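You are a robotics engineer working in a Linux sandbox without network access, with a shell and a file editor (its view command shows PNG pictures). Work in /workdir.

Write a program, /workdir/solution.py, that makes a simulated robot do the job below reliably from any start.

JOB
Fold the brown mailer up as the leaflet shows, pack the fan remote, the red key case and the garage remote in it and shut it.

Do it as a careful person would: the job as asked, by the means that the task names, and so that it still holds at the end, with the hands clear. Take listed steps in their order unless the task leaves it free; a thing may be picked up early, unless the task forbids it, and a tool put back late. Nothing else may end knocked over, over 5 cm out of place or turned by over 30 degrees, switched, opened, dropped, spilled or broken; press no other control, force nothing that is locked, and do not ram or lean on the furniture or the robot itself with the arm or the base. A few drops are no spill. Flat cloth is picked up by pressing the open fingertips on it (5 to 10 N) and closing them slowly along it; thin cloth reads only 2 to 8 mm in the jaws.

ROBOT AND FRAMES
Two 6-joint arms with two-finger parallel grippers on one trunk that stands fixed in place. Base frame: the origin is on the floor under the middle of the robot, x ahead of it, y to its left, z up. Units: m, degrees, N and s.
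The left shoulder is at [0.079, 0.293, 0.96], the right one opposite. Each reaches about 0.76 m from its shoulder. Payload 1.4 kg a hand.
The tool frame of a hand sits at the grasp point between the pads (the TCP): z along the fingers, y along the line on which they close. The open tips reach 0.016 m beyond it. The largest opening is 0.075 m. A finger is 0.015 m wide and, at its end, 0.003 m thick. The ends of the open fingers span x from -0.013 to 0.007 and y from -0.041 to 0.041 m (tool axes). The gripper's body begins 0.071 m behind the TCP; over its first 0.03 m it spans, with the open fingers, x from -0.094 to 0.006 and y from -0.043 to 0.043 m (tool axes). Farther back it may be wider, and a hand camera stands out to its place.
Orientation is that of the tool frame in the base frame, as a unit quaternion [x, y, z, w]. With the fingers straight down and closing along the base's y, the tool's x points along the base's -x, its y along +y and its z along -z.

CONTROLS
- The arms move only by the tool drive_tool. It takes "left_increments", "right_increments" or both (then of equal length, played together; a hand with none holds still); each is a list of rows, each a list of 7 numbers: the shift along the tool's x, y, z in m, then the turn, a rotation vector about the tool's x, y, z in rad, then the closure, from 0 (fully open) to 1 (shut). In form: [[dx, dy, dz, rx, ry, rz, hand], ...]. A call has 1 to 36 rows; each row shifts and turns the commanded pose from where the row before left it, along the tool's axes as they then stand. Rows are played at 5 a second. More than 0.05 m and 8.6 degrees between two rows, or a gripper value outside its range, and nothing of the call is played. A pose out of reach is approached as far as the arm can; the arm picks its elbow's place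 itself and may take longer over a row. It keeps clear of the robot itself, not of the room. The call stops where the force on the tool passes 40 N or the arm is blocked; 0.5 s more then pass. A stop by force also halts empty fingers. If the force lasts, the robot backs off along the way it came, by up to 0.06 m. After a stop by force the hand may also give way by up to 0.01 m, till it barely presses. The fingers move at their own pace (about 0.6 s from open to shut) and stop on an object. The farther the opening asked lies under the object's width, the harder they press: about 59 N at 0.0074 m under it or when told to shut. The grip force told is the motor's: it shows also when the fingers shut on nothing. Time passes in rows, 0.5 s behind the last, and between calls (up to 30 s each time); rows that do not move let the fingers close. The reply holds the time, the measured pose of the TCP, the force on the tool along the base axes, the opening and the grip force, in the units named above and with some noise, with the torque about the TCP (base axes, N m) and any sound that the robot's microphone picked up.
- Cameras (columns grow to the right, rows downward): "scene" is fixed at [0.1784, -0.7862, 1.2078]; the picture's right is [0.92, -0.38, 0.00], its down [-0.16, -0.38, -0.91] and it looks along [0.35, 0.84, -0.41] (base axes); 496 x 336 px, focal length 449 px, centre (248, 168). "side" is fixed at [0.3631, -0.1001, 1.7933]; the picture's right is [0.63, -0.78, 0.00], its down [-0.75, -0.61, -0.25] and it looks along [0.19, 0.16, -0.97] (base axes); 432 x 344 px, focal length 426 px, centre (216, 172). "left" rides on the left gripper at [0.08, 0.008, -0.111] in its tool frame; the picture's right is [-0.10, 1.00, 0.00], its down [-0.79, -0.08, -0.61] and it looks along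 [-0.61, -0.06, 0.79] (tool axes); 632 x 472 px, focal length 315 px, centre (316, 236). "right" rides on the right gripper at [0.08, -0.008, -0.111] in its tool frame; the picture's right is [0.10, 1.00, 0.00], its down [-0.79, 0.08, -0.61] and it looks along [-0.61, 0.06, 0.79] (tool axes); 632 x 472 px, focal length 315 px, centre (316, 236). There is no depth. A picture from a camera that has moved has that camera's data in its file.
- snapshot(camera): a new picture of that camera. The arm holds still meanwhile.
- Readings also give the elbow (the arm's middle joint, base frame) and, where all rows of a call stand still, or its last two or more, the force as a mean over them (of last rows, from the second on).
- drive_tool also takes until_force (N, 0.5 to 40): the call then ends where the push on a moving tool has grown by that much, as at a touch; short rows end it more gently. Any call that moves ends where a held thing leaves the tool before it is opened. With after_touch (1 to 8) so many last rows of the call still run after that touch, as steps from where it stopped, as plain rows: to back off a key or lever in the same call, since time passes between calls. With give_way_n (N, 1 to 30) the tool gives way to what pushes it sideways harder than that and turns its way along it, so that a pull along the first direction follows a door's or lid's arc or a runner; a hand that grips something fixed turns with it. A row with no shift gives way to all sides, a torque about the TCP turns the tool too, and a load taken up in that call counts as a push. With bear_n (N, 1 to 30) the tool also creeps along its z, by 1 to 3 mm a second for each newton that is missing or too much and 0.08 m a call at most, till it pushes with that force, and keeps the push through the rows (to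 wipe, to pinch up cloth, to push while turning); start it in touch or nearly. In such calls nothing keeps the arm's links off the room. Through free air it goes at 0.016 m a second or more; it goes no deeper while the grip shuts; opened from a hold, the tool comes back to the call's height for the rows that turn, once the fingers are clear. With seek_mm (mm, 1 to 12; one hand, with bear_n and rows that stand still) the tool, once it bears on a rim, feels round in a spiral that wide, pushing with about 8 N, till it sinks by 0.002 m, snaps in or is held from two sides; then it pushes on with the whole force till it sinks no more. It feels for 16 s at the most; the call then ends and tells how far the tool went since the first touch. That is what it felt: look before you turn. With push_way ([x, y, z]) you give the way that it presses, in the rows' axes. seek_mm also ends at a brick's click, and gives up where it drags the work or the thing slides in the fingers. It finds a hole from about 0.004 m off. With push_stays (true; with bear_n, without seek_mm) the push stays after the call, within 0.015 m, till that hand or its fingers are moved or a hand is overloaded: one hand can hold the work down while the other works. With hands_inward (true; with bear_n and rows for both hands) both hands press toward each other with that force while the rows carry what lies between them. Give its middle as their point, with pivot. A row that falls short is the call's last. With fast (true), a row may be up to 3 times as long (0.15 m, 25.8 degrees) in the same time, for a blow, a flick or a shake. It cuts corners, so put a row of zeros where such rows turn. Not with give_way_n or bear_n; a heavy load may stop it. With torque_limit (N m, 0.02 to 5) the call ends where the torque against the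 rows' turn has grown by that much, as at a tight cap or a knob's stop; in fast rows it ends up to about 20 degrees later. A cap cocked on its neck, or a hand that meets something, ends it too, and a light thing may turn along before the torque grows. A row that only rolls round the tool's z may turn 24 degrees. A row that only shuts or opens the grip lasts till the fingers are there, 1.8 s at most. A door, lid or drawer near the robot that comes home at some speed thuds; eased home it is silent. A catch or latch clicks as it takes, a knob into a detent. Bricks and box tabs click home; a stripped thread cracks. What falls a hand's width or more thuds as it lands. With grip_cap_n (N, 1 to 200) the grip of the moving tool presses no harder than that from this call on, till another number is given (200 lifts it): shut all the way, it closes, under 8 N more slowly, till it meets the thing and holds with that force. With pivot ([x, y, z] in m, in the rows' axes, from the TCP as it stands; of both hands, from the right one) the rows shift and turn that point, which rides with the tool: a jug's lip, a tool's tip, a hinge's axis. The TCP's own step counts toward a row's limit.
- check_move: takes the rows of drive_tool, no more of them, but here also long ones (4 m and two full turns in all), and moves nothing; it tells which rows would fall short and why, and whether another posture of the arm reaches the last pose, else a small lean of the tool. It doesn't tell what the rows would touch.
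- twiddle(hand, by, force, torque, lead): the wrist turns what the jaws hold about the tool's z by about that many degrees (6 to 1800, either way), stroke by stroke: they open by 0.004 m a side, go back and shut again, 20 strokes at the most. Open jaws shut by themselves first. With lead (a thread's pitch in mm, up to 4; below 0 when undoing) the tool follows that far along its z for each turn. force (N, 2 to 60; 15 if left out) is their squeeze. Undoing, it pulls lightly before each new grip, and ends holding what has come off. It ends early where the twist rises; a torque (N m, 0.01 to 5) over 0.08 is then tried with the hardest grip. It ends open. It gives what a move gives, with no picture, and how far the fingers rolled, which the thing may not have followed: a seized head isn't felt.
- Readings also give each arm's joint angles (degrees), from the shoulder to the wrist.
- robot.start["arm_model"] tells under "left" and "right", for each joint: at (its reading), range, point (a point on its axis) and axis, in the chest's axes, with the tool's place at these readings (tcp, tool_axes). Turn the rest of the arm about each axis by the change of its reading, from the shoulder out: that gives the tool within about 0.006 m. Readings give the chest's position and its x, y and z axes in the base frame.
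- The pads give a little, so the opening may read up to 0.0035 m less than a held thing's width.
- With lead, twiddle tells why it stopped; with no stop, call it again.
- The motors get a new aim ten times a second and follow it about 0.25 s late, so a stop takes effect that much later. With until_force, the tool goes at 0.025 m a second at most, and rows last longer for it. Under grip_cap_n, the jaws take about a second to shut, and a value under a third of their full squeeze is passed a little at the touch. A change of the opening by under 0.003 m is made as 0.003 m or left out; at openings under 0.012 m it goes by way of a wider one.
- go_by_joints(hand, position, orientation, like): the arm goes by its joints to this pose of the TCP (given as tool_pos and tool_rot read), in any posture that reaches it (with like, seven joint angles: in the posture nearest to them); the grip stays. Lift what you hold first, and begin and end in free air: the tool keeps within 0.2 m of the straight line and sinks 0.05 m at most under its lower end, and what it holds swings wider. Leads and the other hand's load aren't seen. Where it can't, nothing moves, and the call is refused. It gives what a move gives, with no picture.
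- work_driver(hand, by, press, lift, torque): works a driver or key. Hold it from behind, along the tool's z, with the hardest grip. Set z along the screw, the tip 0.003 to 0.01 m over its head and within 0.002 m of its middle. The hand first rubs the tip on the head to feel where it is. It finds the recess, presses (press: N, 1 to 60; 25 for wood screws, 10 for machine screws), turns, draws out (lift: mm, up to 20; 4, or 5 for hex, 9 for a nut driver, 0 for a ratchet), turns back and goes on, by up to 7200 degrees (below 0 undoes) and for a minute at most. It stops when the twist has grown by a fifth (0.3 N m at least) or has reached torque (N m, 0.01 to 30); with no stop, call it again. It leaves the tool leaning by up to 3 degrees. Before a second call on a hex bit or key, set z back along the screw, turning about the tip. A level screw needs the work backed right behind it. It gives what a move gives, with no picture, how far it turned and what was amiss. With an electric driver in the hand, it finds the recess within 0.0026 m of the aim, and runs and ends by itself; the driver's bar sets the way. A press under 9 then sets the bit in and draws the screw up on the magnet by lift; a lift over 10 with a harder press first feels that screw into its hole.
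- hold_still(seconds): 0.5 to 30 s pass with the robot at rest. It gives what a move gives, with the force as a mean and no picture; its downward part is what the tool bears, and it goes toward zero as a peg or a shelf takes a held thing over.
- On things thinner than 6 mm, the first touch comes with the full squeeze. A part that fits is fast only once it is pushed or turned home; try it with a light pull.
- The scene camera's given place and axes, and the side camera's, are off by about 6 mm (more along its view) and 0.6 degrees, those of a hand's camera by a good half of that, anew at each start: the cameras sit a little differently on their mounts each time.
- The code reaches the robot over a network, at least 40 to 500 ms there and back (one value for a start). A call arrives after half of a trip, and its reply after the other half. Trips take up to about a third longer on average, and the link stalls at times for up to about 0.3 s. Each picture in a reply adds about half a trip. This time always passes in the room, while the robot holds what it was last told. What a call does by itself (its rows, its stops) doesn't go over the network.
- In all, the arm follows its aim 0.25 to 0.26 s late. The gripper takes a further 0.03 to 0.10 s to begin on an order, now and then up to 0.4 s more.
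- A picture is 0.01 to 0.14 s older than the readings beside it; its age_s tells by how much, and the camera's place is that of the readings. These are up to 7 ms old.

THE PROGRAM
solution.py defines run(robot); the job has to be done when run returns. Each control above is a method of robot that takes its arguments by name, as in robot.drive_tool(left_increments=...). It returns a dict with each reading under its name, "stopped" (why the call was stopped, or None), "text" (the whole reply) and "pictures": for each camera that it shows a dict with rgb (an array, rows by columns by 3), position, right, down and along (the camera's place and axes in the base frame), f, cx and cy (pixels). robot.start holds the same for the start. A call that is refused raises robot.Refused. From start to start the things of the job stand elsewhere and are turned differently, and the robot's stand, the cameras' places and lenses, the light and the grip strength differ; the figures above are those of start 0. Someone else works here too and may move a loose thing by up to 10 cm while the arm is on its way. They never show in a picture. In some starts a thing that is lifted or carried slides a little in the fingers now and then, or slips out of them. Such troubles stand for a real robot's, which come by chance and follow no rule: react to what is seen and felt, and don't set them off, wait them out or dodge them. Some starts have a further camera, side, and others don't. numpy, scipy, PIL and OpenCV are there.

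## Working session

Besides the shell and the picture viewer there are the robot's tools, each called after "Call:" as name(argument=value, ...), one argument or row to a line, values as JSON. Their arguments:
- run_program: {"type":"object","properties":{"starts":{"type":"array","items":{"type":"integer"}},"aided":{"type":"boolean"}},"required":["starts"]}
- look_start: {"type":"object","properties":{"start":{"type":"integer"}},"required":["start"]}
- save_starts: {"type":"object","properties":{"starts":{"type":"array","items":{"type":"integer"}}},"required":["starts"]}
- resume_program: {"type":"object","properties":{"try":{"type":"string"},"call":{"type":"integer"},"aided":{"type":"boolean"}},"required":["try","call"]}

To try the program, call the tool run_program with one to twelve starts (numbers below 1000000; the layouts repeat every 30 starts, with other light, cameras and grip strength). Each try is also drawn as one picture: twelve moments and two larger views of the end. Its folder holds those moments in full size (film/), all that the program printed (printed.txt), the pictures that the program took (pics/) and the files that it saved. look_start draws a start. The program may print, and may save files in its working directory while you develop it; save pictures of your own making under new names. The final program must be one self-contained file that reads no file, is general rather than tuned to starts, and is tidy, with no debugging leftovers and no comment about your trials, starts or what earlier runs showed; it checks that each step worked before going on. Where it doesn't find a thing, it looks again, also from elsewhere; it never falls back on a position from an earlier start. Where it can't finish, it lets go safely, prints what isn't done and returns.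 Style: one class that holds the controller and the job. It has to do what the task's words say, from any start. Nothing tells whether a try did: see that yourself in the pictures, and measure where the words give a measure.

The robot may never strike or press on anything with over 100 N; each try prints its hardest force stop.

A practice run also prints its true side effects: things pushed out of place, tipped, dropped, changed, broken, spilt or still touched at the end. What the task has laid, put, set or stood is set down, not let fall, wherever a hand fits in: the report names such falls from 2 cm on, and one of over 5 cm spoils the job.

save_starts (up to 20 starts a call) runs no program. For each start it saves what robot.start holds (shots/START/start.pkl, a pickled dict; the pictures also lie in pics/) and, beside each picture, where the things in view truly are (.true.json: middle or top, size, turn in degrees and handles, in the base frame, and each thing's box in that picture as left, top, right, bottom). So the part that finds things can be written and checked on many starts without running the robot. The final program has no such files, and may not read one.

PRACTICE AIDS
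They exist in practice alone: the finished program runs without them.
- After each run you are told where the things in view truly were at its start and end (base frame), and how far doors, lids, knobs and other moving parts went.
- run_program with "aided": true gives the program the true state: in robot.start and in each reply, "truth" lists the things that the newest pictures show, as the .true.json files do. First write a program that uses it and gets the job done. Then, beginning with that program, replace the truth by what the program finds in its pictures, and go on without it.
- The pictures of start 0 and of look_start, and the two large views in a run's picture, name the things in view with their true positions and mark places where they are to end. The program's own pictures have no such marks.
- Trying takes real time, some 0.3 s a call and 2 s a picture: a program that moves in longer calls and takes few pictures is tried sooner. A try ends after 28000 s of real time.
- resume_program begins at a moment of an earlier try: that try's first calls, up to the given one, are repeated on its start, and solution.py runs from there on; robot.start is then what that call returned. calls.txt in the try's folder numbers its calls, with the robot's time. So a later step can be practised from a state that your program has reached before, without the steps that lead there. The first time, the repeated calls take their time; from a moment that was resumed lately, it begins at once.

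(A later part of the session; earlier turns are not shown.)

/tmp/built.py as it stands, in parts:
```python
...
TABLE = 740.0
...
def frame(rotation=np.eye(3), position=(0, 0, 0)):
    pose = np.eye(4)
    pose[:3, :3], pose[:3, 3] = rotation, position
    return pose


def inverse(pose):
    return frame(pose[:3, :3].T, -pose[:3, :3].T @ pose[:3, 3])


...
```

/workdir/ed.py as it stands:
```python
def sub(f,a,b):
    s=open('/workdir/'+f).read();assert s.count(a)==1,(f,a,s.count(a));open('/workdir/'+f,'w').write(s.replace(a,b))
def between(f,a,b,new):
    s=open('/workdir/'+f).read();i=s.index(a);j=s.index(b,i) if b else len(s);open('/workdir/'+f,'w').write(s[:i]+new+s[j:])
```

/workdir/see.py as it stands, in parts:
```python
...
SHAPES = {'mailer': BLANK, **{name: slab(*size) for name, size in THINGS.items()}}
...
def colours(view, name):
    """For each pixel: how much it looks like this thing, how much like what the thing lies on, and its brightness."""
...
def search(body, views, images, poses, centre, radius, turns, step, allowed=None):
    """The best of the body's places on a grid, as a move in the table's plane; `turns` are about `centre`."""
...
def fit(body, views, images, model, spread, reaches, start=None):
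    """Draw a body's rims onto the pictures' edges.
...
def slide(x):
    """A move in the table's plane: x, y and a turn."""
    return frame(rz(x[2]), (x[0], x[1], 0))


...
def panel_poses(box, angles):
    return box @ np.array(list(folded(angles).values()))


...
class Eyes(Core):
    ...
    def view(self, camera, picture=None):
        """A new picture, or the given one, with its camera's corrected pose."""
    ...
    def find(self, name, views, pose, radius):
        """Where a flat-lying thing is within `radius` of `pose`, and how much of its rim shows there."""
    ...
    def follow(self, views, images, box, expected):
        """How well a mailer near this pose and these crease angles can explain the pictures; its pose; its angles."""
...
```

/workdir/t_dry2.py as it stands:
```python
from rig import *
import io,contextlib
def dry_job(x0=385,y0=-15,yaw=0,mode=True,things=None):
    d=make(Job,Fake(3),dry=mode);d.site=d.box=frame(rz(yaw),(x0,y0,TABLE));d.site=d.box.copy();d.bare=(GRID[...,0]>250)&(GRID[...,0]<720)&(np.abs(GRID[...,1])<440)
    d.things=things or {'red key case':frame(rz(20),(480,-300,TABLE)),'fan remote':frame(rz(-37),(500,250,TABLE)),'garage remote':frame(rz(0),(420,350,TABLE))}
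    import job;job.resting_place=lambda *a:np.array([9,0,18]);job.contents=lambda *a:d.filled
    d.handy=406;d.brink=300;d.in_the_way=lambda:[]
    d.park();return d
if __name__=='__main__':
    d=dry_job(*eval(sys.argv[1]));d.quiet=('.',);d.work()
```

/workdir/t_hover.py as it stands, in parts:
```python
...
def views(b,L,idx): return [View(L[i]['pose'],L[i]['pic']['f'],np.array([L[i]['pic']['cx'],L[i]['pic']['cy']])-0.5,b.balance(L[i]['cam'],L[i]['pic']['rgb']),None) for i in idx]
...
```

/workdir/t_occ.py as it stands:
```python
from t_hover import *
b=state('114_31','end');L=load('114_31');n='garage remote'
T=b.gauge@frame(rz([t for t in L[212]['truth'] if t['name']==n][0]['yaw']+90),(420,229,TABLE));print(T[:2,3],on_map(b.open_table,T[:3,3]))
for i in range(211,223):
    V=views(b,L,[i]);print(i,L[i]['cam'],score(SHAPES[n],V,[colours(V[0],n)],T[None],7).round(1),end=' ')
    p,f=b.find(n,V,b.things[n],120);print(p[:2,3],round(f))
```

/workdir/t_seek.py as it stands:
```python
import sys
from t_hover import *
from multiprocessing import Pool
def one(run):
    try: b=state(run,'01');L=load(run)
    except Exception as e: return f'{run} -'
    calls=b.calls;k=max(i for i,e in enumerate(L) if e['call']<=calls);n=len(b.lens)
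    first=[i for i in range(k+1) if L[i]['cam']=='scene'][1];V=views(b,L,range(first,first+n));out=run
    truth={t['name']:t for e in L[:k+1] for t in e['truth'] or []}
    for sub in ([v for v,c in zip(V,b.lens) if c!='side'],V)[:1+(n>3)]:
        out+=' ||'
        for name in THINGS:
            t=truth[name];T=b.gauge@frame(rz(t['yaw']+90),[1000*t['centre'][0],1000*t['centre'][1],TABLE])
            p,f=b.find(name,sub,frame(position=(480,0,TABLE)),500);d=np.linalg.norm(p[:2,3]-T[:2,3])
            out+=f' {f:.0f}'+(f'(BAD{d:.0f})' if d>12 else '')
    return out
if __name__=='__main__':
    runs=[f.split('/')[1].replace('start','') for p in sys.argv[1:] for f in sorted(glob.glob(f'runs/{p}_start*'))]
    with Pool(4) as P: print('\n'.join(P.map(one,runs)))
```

```bash
cd /workdir && cp old/c17b/see.py see.py && python - <<'E'
from ed import *
between('see.py',"    def find(self, name","    def follow(",'''    def find(self, name, views, pose, radius):
        """Where a flat-lying thing is within `radius` of `pose`, and how much of its rim shows there."""
        def candidate(chosen):
            def model(x):
                return [inverse(view.pose) @ place @ slide(x) @ panels for view in views]

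            place = pose
            for grid in rounds:
                place = search(body, views[chosen], images[chosen], place @ panels, place[:3, 3], *grid)[0] @ place
            x, _, found = fit(body, views, images, model, [20, 20, 10], (12, 8, 6))
            return place @ slide(x), found

        body, images, choices = SHAPES[name], [colours(view, name) for view in views], [slice(None)]
        if name == 'mailer':
            panels = panel_poses(np.eye(4), {})
            rounds = [(radius, range(0, 360, 10), 20), (21, range(-6, 7, 2), 7)]
        else:
            panels = np.eye(4)[None]
            rounds = [(radius, range(0, 180, 20), 9, self.open_table), (12, range(-15, 16, 5), 4)]
            # A small thing may be hidden from all cameras but one.
            choices += [slice(index, index + 1) for index in range(len(views)) if len(views) > 1]
        return max(map(candidate, choices), key=lambda result: result[1])

''')
E
time python t_seek.py 100 101 103 106 114 > /tmp/seek_b.txt; paste /tmp/seek_a.txt <(cut -d' ' -f2- /tmp/seek_b.txt) | grep BAD; cat >> t_occ.py <<'E'
for idx in ([211,212,213],[214,215,216],range(214,220),[194,195,196],[211,213,214,215,217,218,220]):
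    V=views(b,L,idx);t=time.time();p,f=b.find(n,V,frame(position=(480,0,TABLE)),500);print(list(idx),p[:2,3],round(f),round(time.time()-t,1))
E
python t_occ.py | tail -5
```

```text
101_23 || 14(BAD769) 29 58 || 35 65 100	|| 36 34 58 || 35 67 100
101_24 || 106 77 1(BAD161) || 134 96 62	|| 106 77 15(BAD63) || 134 98 62
101_27 || 46(BAD119) 84 47 || 73 125 65	|| 54 84 47 || 73 125 66
103_0 || 103(BAD86) 82 35	|| 104(BAD86) 82 35
103_26 || 57 110(BAD82) 62	|| 57 110(BAD82) 64
103_29 || 52(BAD34) 78 61	|| 53(BAD34) 78 61
103_6 || 53 44(BAD86) 74	|| 53 44(BAD86) 74
103_9 || 57(BAD86) 72 60	|| 58(BAD86) 72 60
114_43 || 51(BAD13) 58 54	|| 54 58 54
[211, 212, 213] [402.6 236.4] 28 0.6
[214, 215, 216] [402.4 236.3] 31 0.6
[214, 215, 216, 217, 218, 219] [402.9 234.5] 44 1.3
[194, 195, 196] [389.7 303.4] 27 0.6
[211, 213, 214, 215, 217, 218, 220] [421.1 116.6] 47 1.5
real	1m41.955s
user	3m14.016s
sys	0m5.489s
```

```bash
cd /workdir && mkdir -p old/c18a && cp core.py see.py prep.py job.py old/c18a/ && python build.py && cp solution.py old/c18a/ && wc -l solution.py && awk 'length>120' solution.py | wc -l && grep -n "tell\|peek\|note_\|open(\|pickle" solution.py; python -m pyflakes solution.py 2>&1 | head; python t_dry2.py "(410,-15,0)" | grep -c WARN
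```

```text
1824 lines, longest 120
1823 solution.py
0
686:        """Play rows and tell how many of them went through."""
925:        # The table's front face has its colour too, so that only the underside tells where the top ends.
python3.13: No module named pyflakes
0
```

Call:
run_program(
  starts=[90,96,97,98,99,100,105,106,108,109,111,113],
  aided=false,
)

```text
start 90: the program ran to its end; ended at 1217 s after 712 calls; force stops 0; side effects: none; picture: runs/115_start90/film.png
truly, at the start (base frame, m): brown mailer middle [0.464, 0.022, 0.741], turned -70.0 degrees; fan remote middle [0.676, 0.229, 0.748], turned -110.0 degrees; brown mailer inside top [0.467, 0.024, 0.743], turned -70.0 degrees; red key case middle [0.539, -0.32, 0.748], turned 126.0 degrees; garage remote middle [0.455, 0.303, 0.748], turned 173.0 degrees; brown mailer front wall middle [0.379, -0.008, 0.741], turned to 0.0 degrees (shut 90.0, open 0.0); brown mailer right front ear middle [0.419, -0.117, 0.741], turned to -0.0 degrees (shut 90.0, open 0.0); brown mailer left front ear middle [0.34, 0.101, 0.741], turned to -0.0 degrees (shut 90.0, open 0.0); brown mailer right outer wall middle [0.506, -0.095, 0.741], turned to -0.0 degrees (shut 90.0, open 0.0); brown mailer right wall top middle [0.518, -0.128, 0.741], turned to 0.0 degrees (shut 90.0, open 0.0); brown mailer left outer wall middle [0.421, 0.14, 0.741], turned to -0.0 degrees (shut 90.0, open 0.0); brown mailer right inner wall middle [0.53, -0.16, 0.741], turned to 0.0 degrees (shut 90.0, open 0.0); brown mailer left wall top middle [0.41, 0.173, 0.741], turned to 0.0 degrees (shut 90.0, open 0.0); brown mailer left inner wall middle [0.398, 0.205, 0.741], turned to 0.0 degrees (shut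 90.0, open 0.0); brown mailer back wall middle [0.549, 0.053, 0.741], turned to -0.0 degrees (shut 90.0, open 0.0); brown mailer right back ear middle [0.587, -0.057, 0.741], turned to 0.0 degrees (shut 90.0, open 0.0)
truly, at the end (base frame, m): brown mailer middle [0.412, -0.017, 0.741], turned -89.0 degrees; brown mailer right wall top middle [0.413, -0.107, 0.804], turned to 90.5 degrees (shut 90.0, open 0.0); brown mailer right outer wall middle [0.413, -0.111, 0.773], turned to 89.6 degrees (shut 90.0, open 0.0); brown mailer left wall top middle [0.41, 0.073, 0.804], turned to 90.7 degrees (shut 90.0, open 0.0); brown mailer right lid wing middle [0.414, -0.099, 0.779], turned to 89.4 degrees (shut 90.0, open 0.0); brown mailer right inner wall middle [0.413, -0.104, 0.773], turned to 88.9 degrees (shut 90.0, open 0.0); brown mailer left front ear middle [0.377, 0.072, 0.772], turned to 89.5 degrees (shut 90.0, open 0.0); brown mailer left outer wall middle [0.41, 0.076, 0.773], turned to 89.6 degrees (shut 90.0, open 0.0); brown mailer left lid wing middle [0.41, 0.065, 0.779], turned to 89.1 degrees (shut 90.0, open 0.0); brown mailer left inner wall middle [0.41, 0.069, 0.773], turned to 88.7 degrees (shut 90.0, open 0.0); brown mailer lid middle [0.412, -0.017, 0.802], turned to 91.1 degrees (shut 90.0, open 0.0); brown mailer front wall middle [0.352, -0.018, 0.773], turned to 89.2 degrees (shut 90.0, open 0.0); brown mailer tuck flap middle [0.355, -0.018, 0.772], turned to 88.5 degrees (shut 90.0, open 0.0); brown mailer back wall middle [0.47, -0.016, 0.773], turned to 91.2 degrees (shut 90.0, open 0.0); pod dome middle [0.56, -0.48, 0.756], turned -90.0 degrees; herb garden deck middle [0.45, -0.595, 0.755], turned -90.0 degrees
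truly, parts that move: brown mailer front wall turns from 90 (shut) to 0 (open) degrees: 0 at the start, 0 to 104.1 on the way, 89.2 at the end; brown mailer right front ear turns from 90 (shut) to 0 (open) degrees: -0 at the start, -0 to 163.2 on the way, 89.5 at the end; brown mailer left front ear turns from 90 (shut) to 0 (open) degrees: -0 at the start, -0 to 172 on the way, 89.5 at the end; brown mailer right outer wall turns from 90 (shut) to 0 (open) degrees: -0 at the start, -0.4 to 99 on the way, 89.6 at the end; brown mailer right wall top turns from 90 (shut) to 0 (open) degrees: 0 at the start, -1.3 to 94.1 on the way, 90.5 at the end; brown mailer left outer wall turns from 90 (shut) to 0 (open) degrees: -0 at the start, -0.1 to 95.6 on the way, 89.6 at the end; brown mailer right inner wall turns from 90 (shut) to 0 (open) degrees: 0 at the start, 0 to 137.1 on the way, 88.9 at the end; brown mailer left wall top turns from 90 (shut) to 0 (open) degrees: 0 at the start, -1.6 to 94.1 on the way, 90.7 at the end
The mailer is folded, packed and shut, after 25 steps.

start 96: the program ran to its end; ended at 1176 s after 734 calls; force stops 0; side effects: none; picture: runs/115_start96/film.png
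truly, at the start (base frame, m): brown mailer middle [0.417, -0.066, 0.741], turned -68.0 degrees; fan remote middle [0.436, 0.257, 0.748], turned -15.0 degrees; brown mailer inside top [0.421, -0.065, 0.743], turned -68.0 degrees; red key case middle [0.585, -0.41, 0.748], turned 128.0 degrees; garage remote middle [0.472, 0.157, 0.748], turned 114.0 degrees; brown mailer left inner wall middle [0.344, 0.114, 0.741], turned to 0.0 degrees (shut 90.0, open 0.0); brown mailer left wall top middle [0.357, 0.082, 0.741], turned to 0.0 degrees (shut 90.0, open 0.0); brown mailer left outer wall middle [0.37, 0.05, 0.741], turned to -0.0 degrees (shut 90.0, open 0.0); brown mailer left front ear middle [0.291, 0.008, 0.741], turned to -0.0 degrees (shut 90.0, open 0.0); brown mailer left back ear middle [0.456, 0.075, 0.741], turned to 0.0 degrees (shut 90.0, open 0.0); brown mailer front wall middle [0.334, -0.1, 0.741], turned to 0.0 degrees (shut 90.0, open 0.0); brown mailer right front ear middle [0.378, -0.207, 0.741], turned to -0.0 degrees (shut 90.0, open 0.0); brown mailer back wall middle [0.501, -0.032, 0.741], turned to -0.0 degrees (shut 90.0, open 0.0); brown mailer left lid wing middle [0.544, 0.099, 0.741], turned to 0.0 degrees (shut 90.0, open 0.0); brown mailer right outer wall middle [0.464, -0.182, 0.741], turned to -0.0 degrees (shut 90.0, open 0.0); brown mailer right wall top middle [0.477, -0.214, 0.741], turned to 0.0 degrees (shut 90.0, open 0.0)
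truly, at the end (base frame, m): brown mailer middle [0.393, 0.001, 0.741], turned -88.0 degrees; brown mailer right wall top middle [0.396, -0.089, 0.804], turned to 90.8 degrees (shut 90.0, open 0.0); brown mailer left wall top middle [0.39, 0.091, 0.804], turned to 91.0 degrees (shut 90.0, open 0.0); brown mailer left front ear middle [0.357, 0.09, 0.772], turned to 89.5 degrees (shut 90.0, open 0.0); brown mailer right outer wall middle [0.396, -0.093, 0.773], turned to 89.6 degrees (shut 90.0, open 0.0); brown mailer right lid wing middle [0.396, -0.082, 0.779], turned to 89.1 degrees (shut 90.0, open 0.0); brown mailer left outer wall middle [0.39, 0.094, 0.773], turned to 89.6 degrees (shut 90.0, open 0.0); brown mailer right inner wall middle [0.396, -0.086, 0.773], turned to 88.6 degrees (shut 90.0, open 0.0); brown mailer left lid wing middle [0.391, 0.083, 0.779], turned to 90.3 degrees (shut 90.0, open 0.0); brown mailer left inner wall middle [0.39, 0.087, 0.773], turned to 88.4 degrees (shut 90.0, open 0.0); brown mailer lid middle [0.393, 0.001, 0.802], turned to 91.1 degrees (shut 90.0, open 0.0); brown mailer front wall middle [0.334, -0.001, 0.773], turned to 89.2 degrees (shut 90.0, open 0.0); brown mailer tuck flap middle [0.337, -0.001, 0.772], turned to 88.5 degrees (shut 90.0, open 0.0); brown mailer back wall middle [0.451, 0.003, 0.773], turned to 91.2 degrees (shut 90.0, open 0.0); pod dome middle [0.51, -0.58, 0.756], turned -90.0 degrees
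truly, parts that move: brown mailer left inner wall turns from 90 (shut) to 0 (open) degrees: 0 at the start, -0.1 to 136.1 on the way, 88.4 at the end; brown mailer left wall top turns from 90 (shut) to 0 (open) degrees: 0 at the start, -1.4 to 94.8 on the way, 91 at the end; brown mailer left outer wall turns from 90 (shut) to 0 (open) degrees: -0 at the start, -0.1 to 95.1 on the way, 89.6 at the end; brown mailer left front ear turns from 90 (shut) to 0 (open) degrees: -0 at the start, -0 to 162.2 on the way, 89.5 at the end; brown mailer left back ear turns from 90 (shut) to 0 (open) degrees: 0 at the start, 0 to 149.5 on the way, 89.5 at the end; brown mailer front wall turns from 90 (shut) to 0 (open) degrees: 0 at the start, 0 to 104.1 on the way, 89.2 at the end; brown mailer right front ear turns from 90 (shut) to 0 (open) degrees: -0 at the start, -0 to 159.2 on the way, 89.5 at the end; brown mailer back wall turns from 90 (shut) to 0 (open) degrees: -0 at the start, -0 to 112.2 on the way, 91.2 at the end
The mailer is folded, packed and shut, after 27 steps.

start 97: the program ran to its end; ended at 1387 s after 818 calls; force stops 0; side effects: none; picture: runs/115_start97/film.png
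truly, at the start (base frame, m): brown mailer middle [0.413, -0.053, 0.741], turned -113.0 degrees; fan remote middle [0.343, 0.319, 0.748], turned -64.0 degrees; brown mailer inside top [0.417, -0.055, 0.743], turned -113.0 degrees; red key case middle [0.393, -0.352, 0.748], turned -20.0 degrees; garage remote middle [0.304, 0.2, 0.748], turned -180.0 degrees; brown mailer right front ear middle [0.286, -0.125, 0.741], turned to -0.0 degrees (shut 90.0, open 0.0); brown mailer right outer wall middle [0.365, -0.168, 0.741], turned to -0.0 degrees (shut 90.0, open 0.0); brown mailer front wall middle [0.33, -0.018, 0.741], turned to 0.0 degrees (shut 90.0, open 0.0); brown mailer right wall top middle [0.351, -0.2, 0.741], turned to 0.0 degrees (shut 90.0, open 0.0); brown mailer left front ear middle [0.376, 0.089, 0.741], turned to -0.0 degrees (shut 90.0, open 0.0); brown mailer right inner wall middle [0.338, -0.232, 0.741], turned to 0.0 degrees (shut 90.0, open 0.0); brown mailer left inner wall middle [0.489, 0.126, 0.741], turned to 0.0 degrees (shut 90.0, open 0.0); brown mailer left wall top middle [0.476, 0.094, 0.741], turned to 0.0 degrees (shut 90.0, open 0.0); brown mailer right back ear middle [0.45, -0.195, 0.741], turned to 0.0 degrees (shut 90.0, open 0.0); brown mailer left outer wall middle [0.462, 0.062, 0.741], turned to -0.0 degrees (shut 90.0, open 0.0); brown mailer back wall middle [0.497, -0.088, 0.741], turned to -0.0 degrees (shut 90.0, open 0.0)
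truly, at the end (base frame, m): brown mailer middle [0.41, -0.012, 0.741], turned -89.0 degrees; brown mailer right wall top middle [0.412, -0.102, 0.804], turned to 90.7 degrees (shut 90.0, open 0.0); brown mailer left wall top middle [0.408, 0.079, 0.805], turned to 90.1 degrees (shut 90.0, open 0.0); brown mailer left front ear middle [0.375, 0.078, 0.772], turned to 89.7 degrees (shut 90.0, open 0.0); brown mailer right outer wall middle [0.412, -0.105, 0.773], turned to 89.6 degrees (shut 90.0, open 0.0); brown mailer right lid wing middle [0.412, -0.093, 0.779], turned to 91.3 degrees (shut 90.0, open 0.0); brown mailer left outer wall middle [0.408, 0.082, 0.773], turned to 89.6 degrees (shut 90.0, open 0.0); brown mailer right inner wall middle [0.412, -0.098, 0.773], turned to 88.6 degrees (shut 90.0, open 0.0); brown mailer left lid wing middle [0.409, 0.07, 0.779], turned to 90.1 degrees (shut 90.0, open 0.0); brown mailer left inner wall middle [0.408, 0.075, 0.773], turned to 89.2 degrees (shut 90.0, open 0.0); brown mailer lid middle [0.41, -0.012, 0.802], turned to 91.1 degrees (shut 90.0, open 0.0); brown mailer front wall middle [0.35, -0.013, 0.773], turned to 89.2 degrees (shut 90.0, open 0.0); brown mailer tuck flap middle [0.353, -0.013, 0.772], turned to 88.5 degrees (shut 90.0, open 0.0); brown mailer back wall middle [0.468, -0.01, 0.773], turned to 91.2 degrees (shut 90.0, open 0.0); pod dome middle [0.46, -0.53, 0.756], turned -90.0 degrees; pod dome middle [0.532, -0.53, 0.756], turned -90.0 degrees
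truly, parts that move: brown mailer right front ear turns from 90 (shut) to 0 (open) degrees: -0 at the start, -0 to 165.6 on the way, 89.5 at the end; brown mailer right outer wall turns from 90 (shut) to 0 (open) degrees: -0 at the start, -0.4 to 96.8 on the way, 89.6 at the end; brown mailer front wall turns from 90 (shut) to 0 (open) degrees: 0 at the start, 0 to 105.2 on the way, 89.2 at the end; brown mailer right wall top turns from 90 (shut) to 0 (open) degrees: 0 at the start, -1.2 to 94.4 on the way, 90.7 at the end; brown mailer left front ear turns from 90 (shut) to 0 (open) degrees: -0 at the start, -0 to 172 on the way, 89.7 at the end; brown mailer right inner wall turns from 90 (shut) to 0 (open) degrees: 0 at the start, 0 to 136.4 on the way, 88.6 at the end; brown mailer left inner wall turns from 90 (shut) to 0 (open) degrees: 0 at the start, 0 to 136.2 on the way, 89.2 at the end; brown mailer left wall top turns from 90 (shut) to 0 (open) degrees: 0 at the start, -1.2 to 94.2 on the way, 90.1 at the end
The mailer is folded, packed and shut, after 29 steps.

start 98: the program ran to its end; ended at 1436 s after 728 calls; force stops 0; side effects: none; picture: runs/115_start98/film.png
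truly, at the start (base frame, m): brown mailer middle [0.424, -0.051, 0.741], turned -84.0 degrees; fan remote middle [0.539, 0.213, 0.748], turned 71.0 degrees; brown mailer inside top [0.428, -0.05, 0.743], turned -84.0 degrees; red key case middle [0.473, -0.345, 0.748], turned -57.0 degrees; garage remote middle [0.429, 0.298, 0.748], turned -168.0 degrees; brown mailer front wall middle [0.335, -0.06, 0.741], turned to 0.0 degrees (shut 90.0, open 0.0); brown mailer right front ear middle [0.347, -0.176, 0.741], turned to -0.0 degrees (shut 90.0, open 0.0); brown mailer left inner wall middle [0.404, 0.142, 0.741], turned to 0.0 degrees (shut 90.0, open 0.0); brown mailer left wall top middle [0.408, 0.108, 0.741], turned to 0.0 degrees (shut 90.0, open 0.0); brown mailer right outer wall middle [0.437, -0.175, 0.741], turned to -0.0 degrees (shut 90.0, open 0.0); brown mailer left outer wall middle [0.411, 0.074, 0.741], turned to -0.0 degrees (shut 90.0, open 0.0); brown mailer left front ear middle [0.324, 0.056, 0.741], turned to -0.0 degrees (shut 90.0, open 0.0); brown mailer right wall top middle [0.441, -0.21, 0.741], turned to 0.0 degrees (shut 90.0, open 0.0); brown mailer right inner wall middle [0.444, -0.244, 0.741], turned to 0.0 degrees (shut 90.0, open 0.0); brown mailer left back ear middle [0.501, 0.074, 0.741], turned to 0.0 degrees (shut 90.0, open 0.0); brown mailer back wall middle [0.514, -0.041, 0.741], turned to -0.0 degrees (shut 90.0, open 0.0)
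truly, at the end (base frame, m): brown mailer middle [0.404, -0.011, 0.741], turned -87.0 degrees; brown mailer right wall top middle [0.408, -0.101, 0.805], turned to 90.0 degrees (shut 90.0, open 0.0); brown mailer left wall top middle [0.399, 0.079, 0.805], turned to 88.3 degrees (shut 90.0, open 0.0); brown mailer right outer wall middle [0.409, -0.105, 0.773], turned to 89.6 degrees (shut 90.0, open 0.0); brown mailer right lid wing middle [0.408, -0.093, 0.779], turned to 91.2 degrees (shut 90.0, open 0.0); brown mailer right inner wall middle [0.408, -0.097, 0.774], turned to 89.4 degrees (shut 90.0, open 0.0); brown mailer left front ear middle [0.366, 0.077, 0.772], turned to 89.6 degrees (shut 90.0, open 0.0); brown mailer left outer wall middle [0.399, 0.082, 0.773], turned to 89.6 degrees (shut 90.0, open 0.0); brown mailer left lid wing middle [0.4, 0.071, 0.779], turned to 89.7 degrees (shut 90.0, open 0.0); brown mailer left inner wall middle [0.399, 0.075, 0.774], turned to 91.0 degrees (shut 90.0, open 0.0); brown mailer lid middle [0.404, -0.011, 0.802], turned to 91.1 degrees (shut 90.0, open 0.0); brown mailer front wall middle [0.344, -0.014, 0.773], turned to 89.2 degrees (shut 90.0, open 0.0); brown mailer tuck flap middle [0.347, -0.014, 0.772], turned to 88.5 degrees (shut 90.0, open 0.0); brown mailer back wall middle [0.462, -0.008, 0.773], turned to 91.2 degrees (shut 90.0, open 0.0); pod dome middle [0.46, -0.53, 0.756], turned -90.0 degrees; pod dome middle [0.532, -0.53, 0.756], turned -90.0 degrees
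truly, parts that move: brown mailer front wall turns from 90 (shut) to 0 (open) degrees: 0 at the start, 0 to 106 on the way, 89.2 at the end; brown mailer right front ear turns from 90 (shut) to 0 (open) degrees: -0 at the start, -0 to 158.4 on the way, 89.5 at the end; brown mailer left inner wall turns from 90 (shut) to 0 (open) degrees: 0 at the start, 0 to 137.1 on the way, 91 at the end; brown mailer left wall top turns from 90 (shut) to 0 (open) degrees: 0 at the start, -1.4 to 94.4 on the way, 88.3 at the end; brown mailer right outer wall turns from 90 (shut) to 0 (open) degrees: -0 at the start, -0.1 to 96.3 on the way, 89.6 at the end; brown mailer left outer wall turns from 90 (shut) to 0 (open) degrees: -0 at the start, -0.2 to 94.4 on the way, 89.6 at the end; brown mailer left front ear turns from 90 (shut) to 0 (open) degrees: -0 at the start, -0 to 168.7 on the way, 89.6 at the end; brown mailer right wall top turns from 90 (shut) to 0 (open) degrees: 0 at the start, -1 to 94.1 on the way, 90 at the end
The mailer is folded, packed and shut, after 26 steps.

start 99: the program ran to its end; ended at 1530 s after 828 calls; force stops 0; side effects: none; picture: runs/115_start99/film.png
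truly, at the start (base frame, m): brown mailer middle [0.421, 0.134, 0.741], turned -90.0 degrees; fan remote middle [0.643, 0.306, 0.748], turned -150.0 degrees; brown mailer inside top [0.425, 0.134, 0.743], turned -90.0 degrees; red key case middle [0.524, -0.229, 0.748], turned 35.0 degrees; garage remote middle [0.362, 0.422, 0.748], turned 65.0 degrees; brown mailer right front ear middle [0.332, 0.018, 0.741], turned to -0.0 degrees (shut 90.0, open 0.0); brown mailer right outer wall middle [0.421, 0.009, 0.741], turned to -0.0 degrees (shut 90.0, open 0.0); brown mailer right wall top middle [0.421, -0.026, 0.741], turned to 0.0 degrees (shut 90.0, open 0.0); brown mailer front wall middle [0.331, 0.135, 0.741], turned to 0.0 degrees (shut 90.0, open 0.0); brown mailer right inner wall middle [0.421, -0.06, 0.741], turned to 0.0 degrees (shut 90.0, open 0.0); brown mailer left front ear middle [0.332, 0.251, 0.741], turned to -0.0 degrees (shut 90.0, open 0.0); brown mailer left outer wall middle [0.422, 0.259, 0.741], turned to -0.0 degrees (shut 90.0, open 0.0); brown mailer left wall top middle [0.422, 0.294, 0.741], turned to 0.0 degrees (shut 90.0, open 0.0); brown mailer left inner wall middle [0.422, 0.328, 0.741], turned to 0.0 degrees (shut 90.0, open 0.0); brown mailer right back ear middle [0.51, 0.018, 0.741], turned to 0.0 degrees (shut 90.0, open 0.0); brown mailer back wall middle [0.512, 0.134, 0.741], turned to -0.0 degrees (shut 90.0, open 0.0)
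truly, at the end (base frame, m): brown mailer middle [0.4, -0.014, 0.741], turned -86.0 degrees; brown mailer right wall top middle [0.405, -0.104, 0.805], turned to 89.8 degrees (shut 90.0, open 0.0); brown mailer left wall top middle [0.394, 0.076, 0.804], turned to 90.5 degrees (shut 90.0, open 0.0); brown mailer right outer wall middle [0.405, -0.107, 0.773], turned to 89.6 degrees (shut 90.0, open 0.0); brown mailer right lid wing middle [0.405, -0.096, 0.779], turned to 89.1 degrees (shut 90.0, open 0.0); brown mailer right inner wall middle [0.405, -0.1, 0.774], turned to 89.5 degrees (shut 90.0, open 0.0); brown mailer left outer wall middle [0.394, 0.079, 0.773], turned to 89.6 degrees (shut 90.0, open 0.0); brown mailer left lid wing middle [0.395, 0.068, 0.779], turned to 89.6 degrees (shut 90.0, open 0.0); brown mailer left inner wall middle [0.394, 0.072, 0.773], turned to 88.9 degrees (shut 90.0, open 0.0); brown mailer lid middle [0.4, -0.014, 0.802], turned to 91.1 degrees (shut 90.0, open 0.0); brown mailer front wall middle [0.34, -0.018, 0.773], turned to 89.2 degrees (shut 90.0, open 0.0); brown mailer tuck flap middle [0.343, -0.018, 0.772], turned to 88.5 degrees (shut 90.0, open 0.0); brown mailer back wall middle [0.458, -0.01, 0.773], turned to 91.2 degrees (shut 90.0, open 0.0); pod dome middle [0.51, -0.43, 0.756], turned -90.0 degrees; pod dome middle [0.582, -0.43, 0.756], turned -90.0 degrees; pod dome middle [0.51, -0.502, 0.756], turned -90.0 degrees
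truly, parts that move: brown mailer right front ear turns from 90 (shut) to 0 (open) degrees: -0 at the start, -0 to 158.4 on the way, 89.5 at the end; brown mailer right outer wall turns from 90 (shut) to 0 (open) degrees: -0 at the start, -0.6 to 97.5 on the way, 89.6 at the end; brown mailer right wall top turns from 90 (shut) to 0 (open) degrees: 0 at the start, -4.3 to 94.2 on the way, 89.8 at the end; brown mailer front wall turns from 90 (shut) to 0 (open) degrees: 0 at the start, 0 to 102.2 on the way, 89.2 at the end; brown mailer right inner wall turns from 90 (shut) to 0 (open) degrees: 0 at the start, 0 to 134.3 on the way, 89.5 at the end; brown mailer left front ear turns from 90 (shut) to 0 (open) degrees: -0 at the start, -0 to 172 on the way, 89.5 at the end; brown mailer left outer wall turns from 90 (shut) to 0 (open) degrees: -0 at the start, -0.1 to 96.3 on the way, 89.6 at the end; brown mailer left wall top turns from 90 (shut) to 0 (open) degrees: 0 at the start, -1.2 to 94.3 on the way, 90.5 at the end
put_aside: a thing slipped out of the fingers
roll_side: the front and back walls do not stand upright
The mailer is folded, packed and shut, after 30 steps.

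start 100: the program ran to its end; ended at 1491 s after 739 calls; force stops 1, the hardest at 40 N; side effects: none; picture: runs/115_start100/film.png
truly, at the start (base frame, m): brown mailer middle [0.394, 0.033, 0.741], turned -110.0 degrees; fan remote middle [0.52, 0.314, 0.748], turned 85.0 degrees; brown mailer inside top [0.398, 0.032, 0.743], turned -110.0 degrees; red key case middle [0.392, -0.235, 0.748], turned 127.0 degrees; garage remote middle [0.389, 0.36, 0.748], turned 25.0 degrees; brown mailer right outer wall middle [0.351, -0.084, 0.741], turned to -0.0 degrees (shut 90.0, open 0.0); brown mailer right wall top middle [0.339, -0.117, 0.741], turned to 0.0 degrees (shut 90.0, open 0.0); brown mailer right front ear middle [0.27, -0.045, 0.741], turned to -0.0 degrees (shut 90.0, open 0.0); brown mailer right inner wall middle [0.327, -0.149, 0.741], turned to 0.0 degrees (shut 90.0, open 0.0); brown mailer right back ear middle [0.438, -0.107, 0.741], turned to 0.0 degrees (shut 90.0, open 0.0); brown mailer front wall middle [0.309, 0.064, 0.741], turned to 0.0 degrees (shut 90.0, open 0.0); brown mailer back wall middle [0.479, 0.002, 0.741], turned to -0.0 degrees (shut 90.0, open 0.0); brown mailer right lid wing middle [0.527, -0.128, 0.741], turned to 0.0 degrees (shut 90.0, open 0.0); brown mailer lid middle [0.562, -0.029, 0.741], turned to -0.0 degrees (shut 90.0, open 0.0); brown mailer left front ear middle [0.35, 0.173, 0.741], turned to -0.0 degrees (shut 90.0, open 0.0); brown mailer left outer wall middle [0.437, 0.15, 0.741], turned to -0.0 degrees (shut 90.0, open 0.0)
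truly, at the end (base frame, m): brown mailer middle [0.387, -0.006, 0.741], turned -91.0 degrees; brown mailer right wall top middle [0.385, -0.096, 0.805], turned to 90.0 degrees (shut 90.0, open 0.0); brown mailer left wall top middle [0.389, 0.084, 0.805], turned to 89.4 degrees (shut 90.0, open 0.0); brown mailer right outer wall middle [0.385, -0.099, 0.773], turned to 89.6 degrees (shut 90.0, open 0.0); brown mailer right lid wing middle [0.386, -0.088, 0.779], turned to 89.1 degrees (shut 90.0, open 0.0); brown mailer right inner wall middle [0.385, -0.092, 0.774], turned to 89.4 degrees (shut 90.0, open 0.0); brown mailer left front ear middle [0.356, 0.085, 0.772], turned to 89.5 degrees (shut 90.0, open 0.0); brown mailer left outer wall middle [0.389, 0.088, 0.773], turned to 89.6 degrees (shut 90.0, open 0.0); brown mailer left lid wing middle [0.39, 0.077, 0.779], turned to 89.1 degrees (shut 90.0, open 0.0); brown mailer left inner wall middle [0.389, 0.081, 0.774], turned to 90.0 degrees (shut 90.0, open 0.0); brown mailer lid middle [0.388, -0.006, 0.802], turned to 91.1 degrees (shut 90.0, open 0.0); brown mailer front wall middle [0.328, -0.004, 0.773], turned to 89.2 degrees (shut 90.0, open 0.0); brown mailer tuck flap middle [0.331, -0.004, 0.772], turned to 88.5 degrees (shut 90.0, open 0.0); pod dome middle [0.41, -0.43, 0.756], turned -90.0 degrees; brown mailer back wall middle [0.446, -0.007, 0.773], turned to 91.2 degrees (shut 90.0, open 0.0); pod dome middle [0.482, -0.43, 0.756], turned -90.0 degrees
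truly, parts that move: brown mailer right outer wall turns from 90 (shut) to 0 (open) degrees: -0 at the start, -0.8 to 95.2 on the way, 89.6 at the end; brown mailer right wall top turns from 90 (shut) to 0 (open) degrees: 0 at the start, -1.5 to 94.2 on the way, 90 at the end; brown mailer right front ear turns from 90 (shut) to 0 (open) degrees: -0 at the start, -0 to 164.8 on the way, 89.5 at the end; brown mailer right inner wall turns from 90 (shut) to 0 (open) degrees: 0 at the start, 0 to 136.5 on the way, 89.4 at the end; brown mailer right back ear turns from 90 (shut) to 0 (open) degrees: 0 at the start, 0 to 153.6 on the way, 89.5 at the end; brown mailer front wall turns from 90 (shut) to 0 (open) degrees: 0 at the start, 0 to 103.3 on the way, 89.2 at the end; brown mailer back wall turns from 90 (shut) to 0 (open) degrees: -0 at the start, -0 to 111.1 on the way, 91.2 at the end; brown mailer right lid wing turns from 90 (shut) to 0 (open) degrees: 0 at the start, -0.7 to 149.8 on the way, 89.1 at the end
lift_back: stopped in row 3 (right hand): the force on the tool passed its limit at 40 N (the readings are from after the stop); the commanded pose is now the measured one
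The mailer is folded, packed and shut, after 27 steps.

start 105: the program ran to its end; ended at 1357 s after 815 calls; force stops 1, the hardest at 40 N; side effects: none; picture: runs/115_start105/film.png
truly, at the start (base frame, m): brown mailer middle [0.423, -0.064, 0.741], turned -56.0 degrees; fan remote middle [0.561, 0.229, 0.748], turned -71.0 degrees; brown mailer inside top [0.426, -0.062, 0.743], turned -56.0 degrees; red key case middle [0.42, -0.401, 0.748], turned 1.0 degrees; garage remote middle [0.377, 0.295, 0.748], turned -164.0 degrees; brown mailer left inner wall middle [0.315, 0.097, 0.741], turned to 0.0 degrees (shut 90.0, open 0.0); brown mailer left wall top middle [0.334, 0.069, 0.741], turned to 0.0 degrees (shut 90.0, open 0.0); brown mailer left outer wall middle [0.353, 0.04, 0.741], turned to -0.0 degrees (shut 90.0, open 0.0); brown mailer left back ear middle [0.432, 0.082, 0.741], turned to 0.0 degrees (shut 90.0, open 0.0); brown mailer left front ear middle [0.284, -0.017, 0.741], turned to -0.0 degrees (shut 90.0, open 0.0); brown mailer front wall middle [0.348, -0.114, 0.741], turned to 0.0 degrees (shut 90.0, open 0.0); brown mailer left lid wing middle [0.514, 0.124, 0.741], turned to 0.0 degrees (shut 90.0, open 0.0); brown mailer right front ear middle [0.414, -0.21, 0.741], turned to -0.0 degrees (shut 90.0, open 0.0); brown mailer back wall middle [0.498, -0.013, 0.741], turned to -0.0 degrees (shut 90.0, open 0.0); brown mailer right outer wall middle [0.493, -0.168, 0.741], turned to -0.0 degrees (shut 90.0, open 0.0); brown mailer lid middle [0.572, 0.036, 0.741], turned to -0.0 degrees (shut 90.0, open 0.0)
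truly, at the end (base frame, m): brown mailer middle [0.402, -0.007, 0.741], turned -95.0 degrees; brown mailer right wall top middle [0.394, -0.096, 0.804], turned to 91.3 degrees (shut 90.0, open 0.0); brown mailer left wall top middle [0.41, 0.083, 0.805], turned to 89.3 degrees (shut 90.0, open 0.0); brown mailer right outer wall middle [0.394, -0.1, 0.773], turned to 89.6 degrees (shut 90.0, open 0.0); brown mailer right lid wing middle [0.395, -0.088, 0.779], turned to 89.8 degrees (shut 90.0, open 0.0); brown mailer right inner wall middle [0.394, -0.093, 0.773], turned to 88.1 degrees (shut 90.0, open 0.0); brown mailer left front ear middle [0.377, 0.086, 0.772], turned to 89.5 degrees (shut 90.0, open 0.0); brown mailer left outer wall middle [0.41, 0.087, 0.773], turned to 89.6 degrees (shut 90.0, open 0.0); brown mailer left lid wing middle [0.41, 0.075, 0.779], turned to 89.2 degrees (shut 90.0, open 0.0); brown mailer left inner wall middle [0.41, 0.079, 0.774], turned to 90.0 degrees (shut 90.0, open 0.0); brown mailer lid middle [0.402, -0.007, 0.802], turned to 91.0 degrees (shut 90.0, open 0.0); brown mailer front wall middle [0.343, -0.001, 0.773], turned to 89.2 degrees (shut 90.0, open 0.0); brown mailer tuck flap middle [0.346, -0.002, 0.772], turned to 88.6 degrees (shut 90.0, open 0.0); brown mailer back wall middle [0.46, -0.012, 0.773], turned to 91.2 degrees (shut 90.0, open 0.0); pod dome middle [0.46, -0.53, 0.756], turned -90.0 degrees; pod dome middle [0.532, -0.53, 0.756], turned -90.0 degrees
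truly, parts that move: brown mailer left inner wall turns from 90 (shut) to 0 (open) degrees: 0 at the start, 0 to 136 on the way, 90 at the end; brown mailer left wall top turns from 90 (shut) to 0 (open) degrees: 0 at the start, -1.7 to 94.4 on the way, 89.3 at the end; brown mailer left outer wall turns from 90 (shut) to 0 (open) degrees: -0 at the start, -0.1 to 95.7 on the way, 89.6 at the end; brown mailer left back ear turns from 90 (shut) to 0 (open) degrees: 0 at the start, 0 to 154 on the way, 89.5 at the end; brown mailer left front ear turns from 90 (shut) to 0 (open) degrees: -0 at the start, -0 to 171.9 on the way, 89.5 at the end; brown mailer front wall turns from 90 (shut) to 0 (open) degrees: 0 at the start, 0 to 104.7 on the way, 89.2 at the end; brown mailer left lid wing turns from 90 (shut) to 0 (open) degrees: 0 at the start, -0.4 to 152.9 on the way, 89.2 at the end; brown mailer right front ear turns from 90 (shut) to 0 (open) degrees: -0 at the start, -0 to 156.5 on the way, 89.5 at the end
lift_side: stopped in row 3 (left hand): the force on the tool passed its limit at 40 N (the readings are from after the stop); the commanded pose is now the measured one
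The mailer is folded, packed and shut, after 30 steps.

start 106: the program ran to its end; ended at 1441 s after 748 calls; force stops 0; side effects: none; picture: runs/115_start106/film.png
truly, at the start (base frame, m): brown mailer middle [0.365, 0.105, 0.741], turned -96.0 degrees; fan remote middle [0.448, 0.4, 0.748], turned -49.0 degrees; brown mailer inside top [0.369, 0.105, 0.743], turned -96.0 degrees; red key case middle [0.464, -0.276, 0.748], turned -63.0 degrees; garage remote middle [0.554, 0.337, 0.748], turned -160.0 degrees; brown mailer right front ear middle [0.264, -0.002, 0.741], turned to -0.0 degrees (shut 90.0, open 0.0); brown mailer left inner wall middle [0.384, 0.298, 0.741], turned to 0.0 degrees (shut 90.0, open 0.0); brown mailer left wall top middle [0.381, 0.264, 0.741], turned to 0.0 degrees (shut 90.0, open 0.0); brown mailer left outer wall middle [0.377, 0.229, 0.741], turned to -0.0 degrees (shut 90.0, open 0.0); brown mailer right outer wall middle [0.352, -0.019, 0.741], turned to -0.0 degrees (shut 90.0, open 0.0); brown mailer right wall top middle [0.349, -0.054, 0.741], turned to 0.0 degrees (shut 90.0, open 0.0); brown mailer right inner wall middle [0.345, -0.088, 0.741], turned to 0.0 degrees (shut 90.0, open 0.0); brown mailer left front ear middle [0.288, 0.229, 0.741], turned to -0.0 degrees (shut 90.0, open 0.0); brown mailer front wall middle [0.275, 0.114, 0.741], turned to 0.0 degrees (shut 90.0, open 0.0); brown mailer left back ear middle [0.465, 0.212, 0.741], turned to 0.0 degrees (shut 90.0, open 0.0); brown mailer right back ear middle [0.442, -0.02, 0.741], turned to 0.0 degrees (shut 90.0, open 0.0)
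truly, at the end (base frame, m): brown mailer middle [0.392, -0.016, 0.741], turned -94.0 degrees; brown mailer right wall top middle [0.386, -0.106, 0.805], turned to 88.0 degrees (shut 90.0, open 0.0); brown mailer right outer wall middle [0.386, -0.109, 0.773], turned to 89.6 degrees (shut 90.0, open 0.0); brown mailer right lid wing middle [0.387, -0.098, 0.779], turned to 89.1 degrees (shut 90.0, open 0.0); brown mailer right inner wall middle [0.386, -0.102, 0.774], turned to 91.3 degrees (shut 90.0, open 0.0); brown mailer left wall top middle [0.397, 0.074, 0.805], turned to 89.9 degrees (shut 90.0, open 0.0); brown mailer left front ear middle [0.364, 0.076, 0.772], turned to 89.5 degrees (shut 90.0, open 0.0); brown mailer left outer wall middle [0.398, 0.078, 0.773], turned to 89.6 degrees (shut 90.0, open 0.0); brown mailer left lid wing middle [0.397, 0.066, 0.779], turned to 90.0 degrees (shut 90.0, open 0.0); brown mailer left inner wall middle [0.397, 0.07, 0.774], turned to 89.4 degrees (shut 90.0, open 0.0); brown mailer lid middle [0.392, -0.016, 0.802], turned to 91.1 degrees (shut 90.0, open 0.0); brown mailer front wall middle [0.332, -0.012, 0.773], turned to 89.2 degrees (shut 90.0, open 0.0); brown mailer tuck flap middle [0.335, -0.012, 0.772], turned to 88.5 degrees (shut 90.0, open 0.0); brown mailer back wall middle [0.45, -0.02, 0.773], turned to 91.2 degrees (shut 90.0, open 0.0); pod dome middle [0.46, -0.43, 0.756], turned -90.0 degrees; pod dome middle [0.532, -0.43, 0.756], turned -90.0 degrees
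truly, parts that move: brown mailer right front ear turns from 90 (shut) to 0 (open) degrees: -0 at the start, -0 to 161.3 on the way, 89.5 at the end; brown mailer left inner wall turns from 90 (shut) to 0 (open) degrees: 0 at the start, 0 to 136 on the way, 89.4 at the end; brown mailer left wall top turns from 90 (shut) to 0 (open) degrees: 0 at the start, -1.5 to 94.3 on the way, 89.9 at the end; brown mailer left outer wall turns from 90 (shut) to 0 (open) degrees: -0 at the start, -0.1 to 95.2 on the way, 89.6 at the end; brown mailer right outer wall turns from 90 (shut) to 0 (open) degrees: -0 at the start, -0.2 to 97.2 on the way, 89.6 at the end; brown mailer right wall top turns from 90 (shut) to 0 (open) degrees: 0 at the start, -1.1 to 94.3 on the way, 88 at the end; brown mailer right inner wall turns from 90 (shut) to 0 (open) degrees: 0 at the start, 0 to 135.9 on the way, 91.3 at the end; brown mailer left front ear turns from 90 (shut) to 0 (open) degrees: -0 at the start, -0 to 166.9 on the way, 89.5 at the end
The mailer is folded, packed and shut, after 27 steps.

start 108: the program ran to its end; ended at 1744 s after 997 calls; force stops 0; side effects: none; picture: runs/115_start108/film.png
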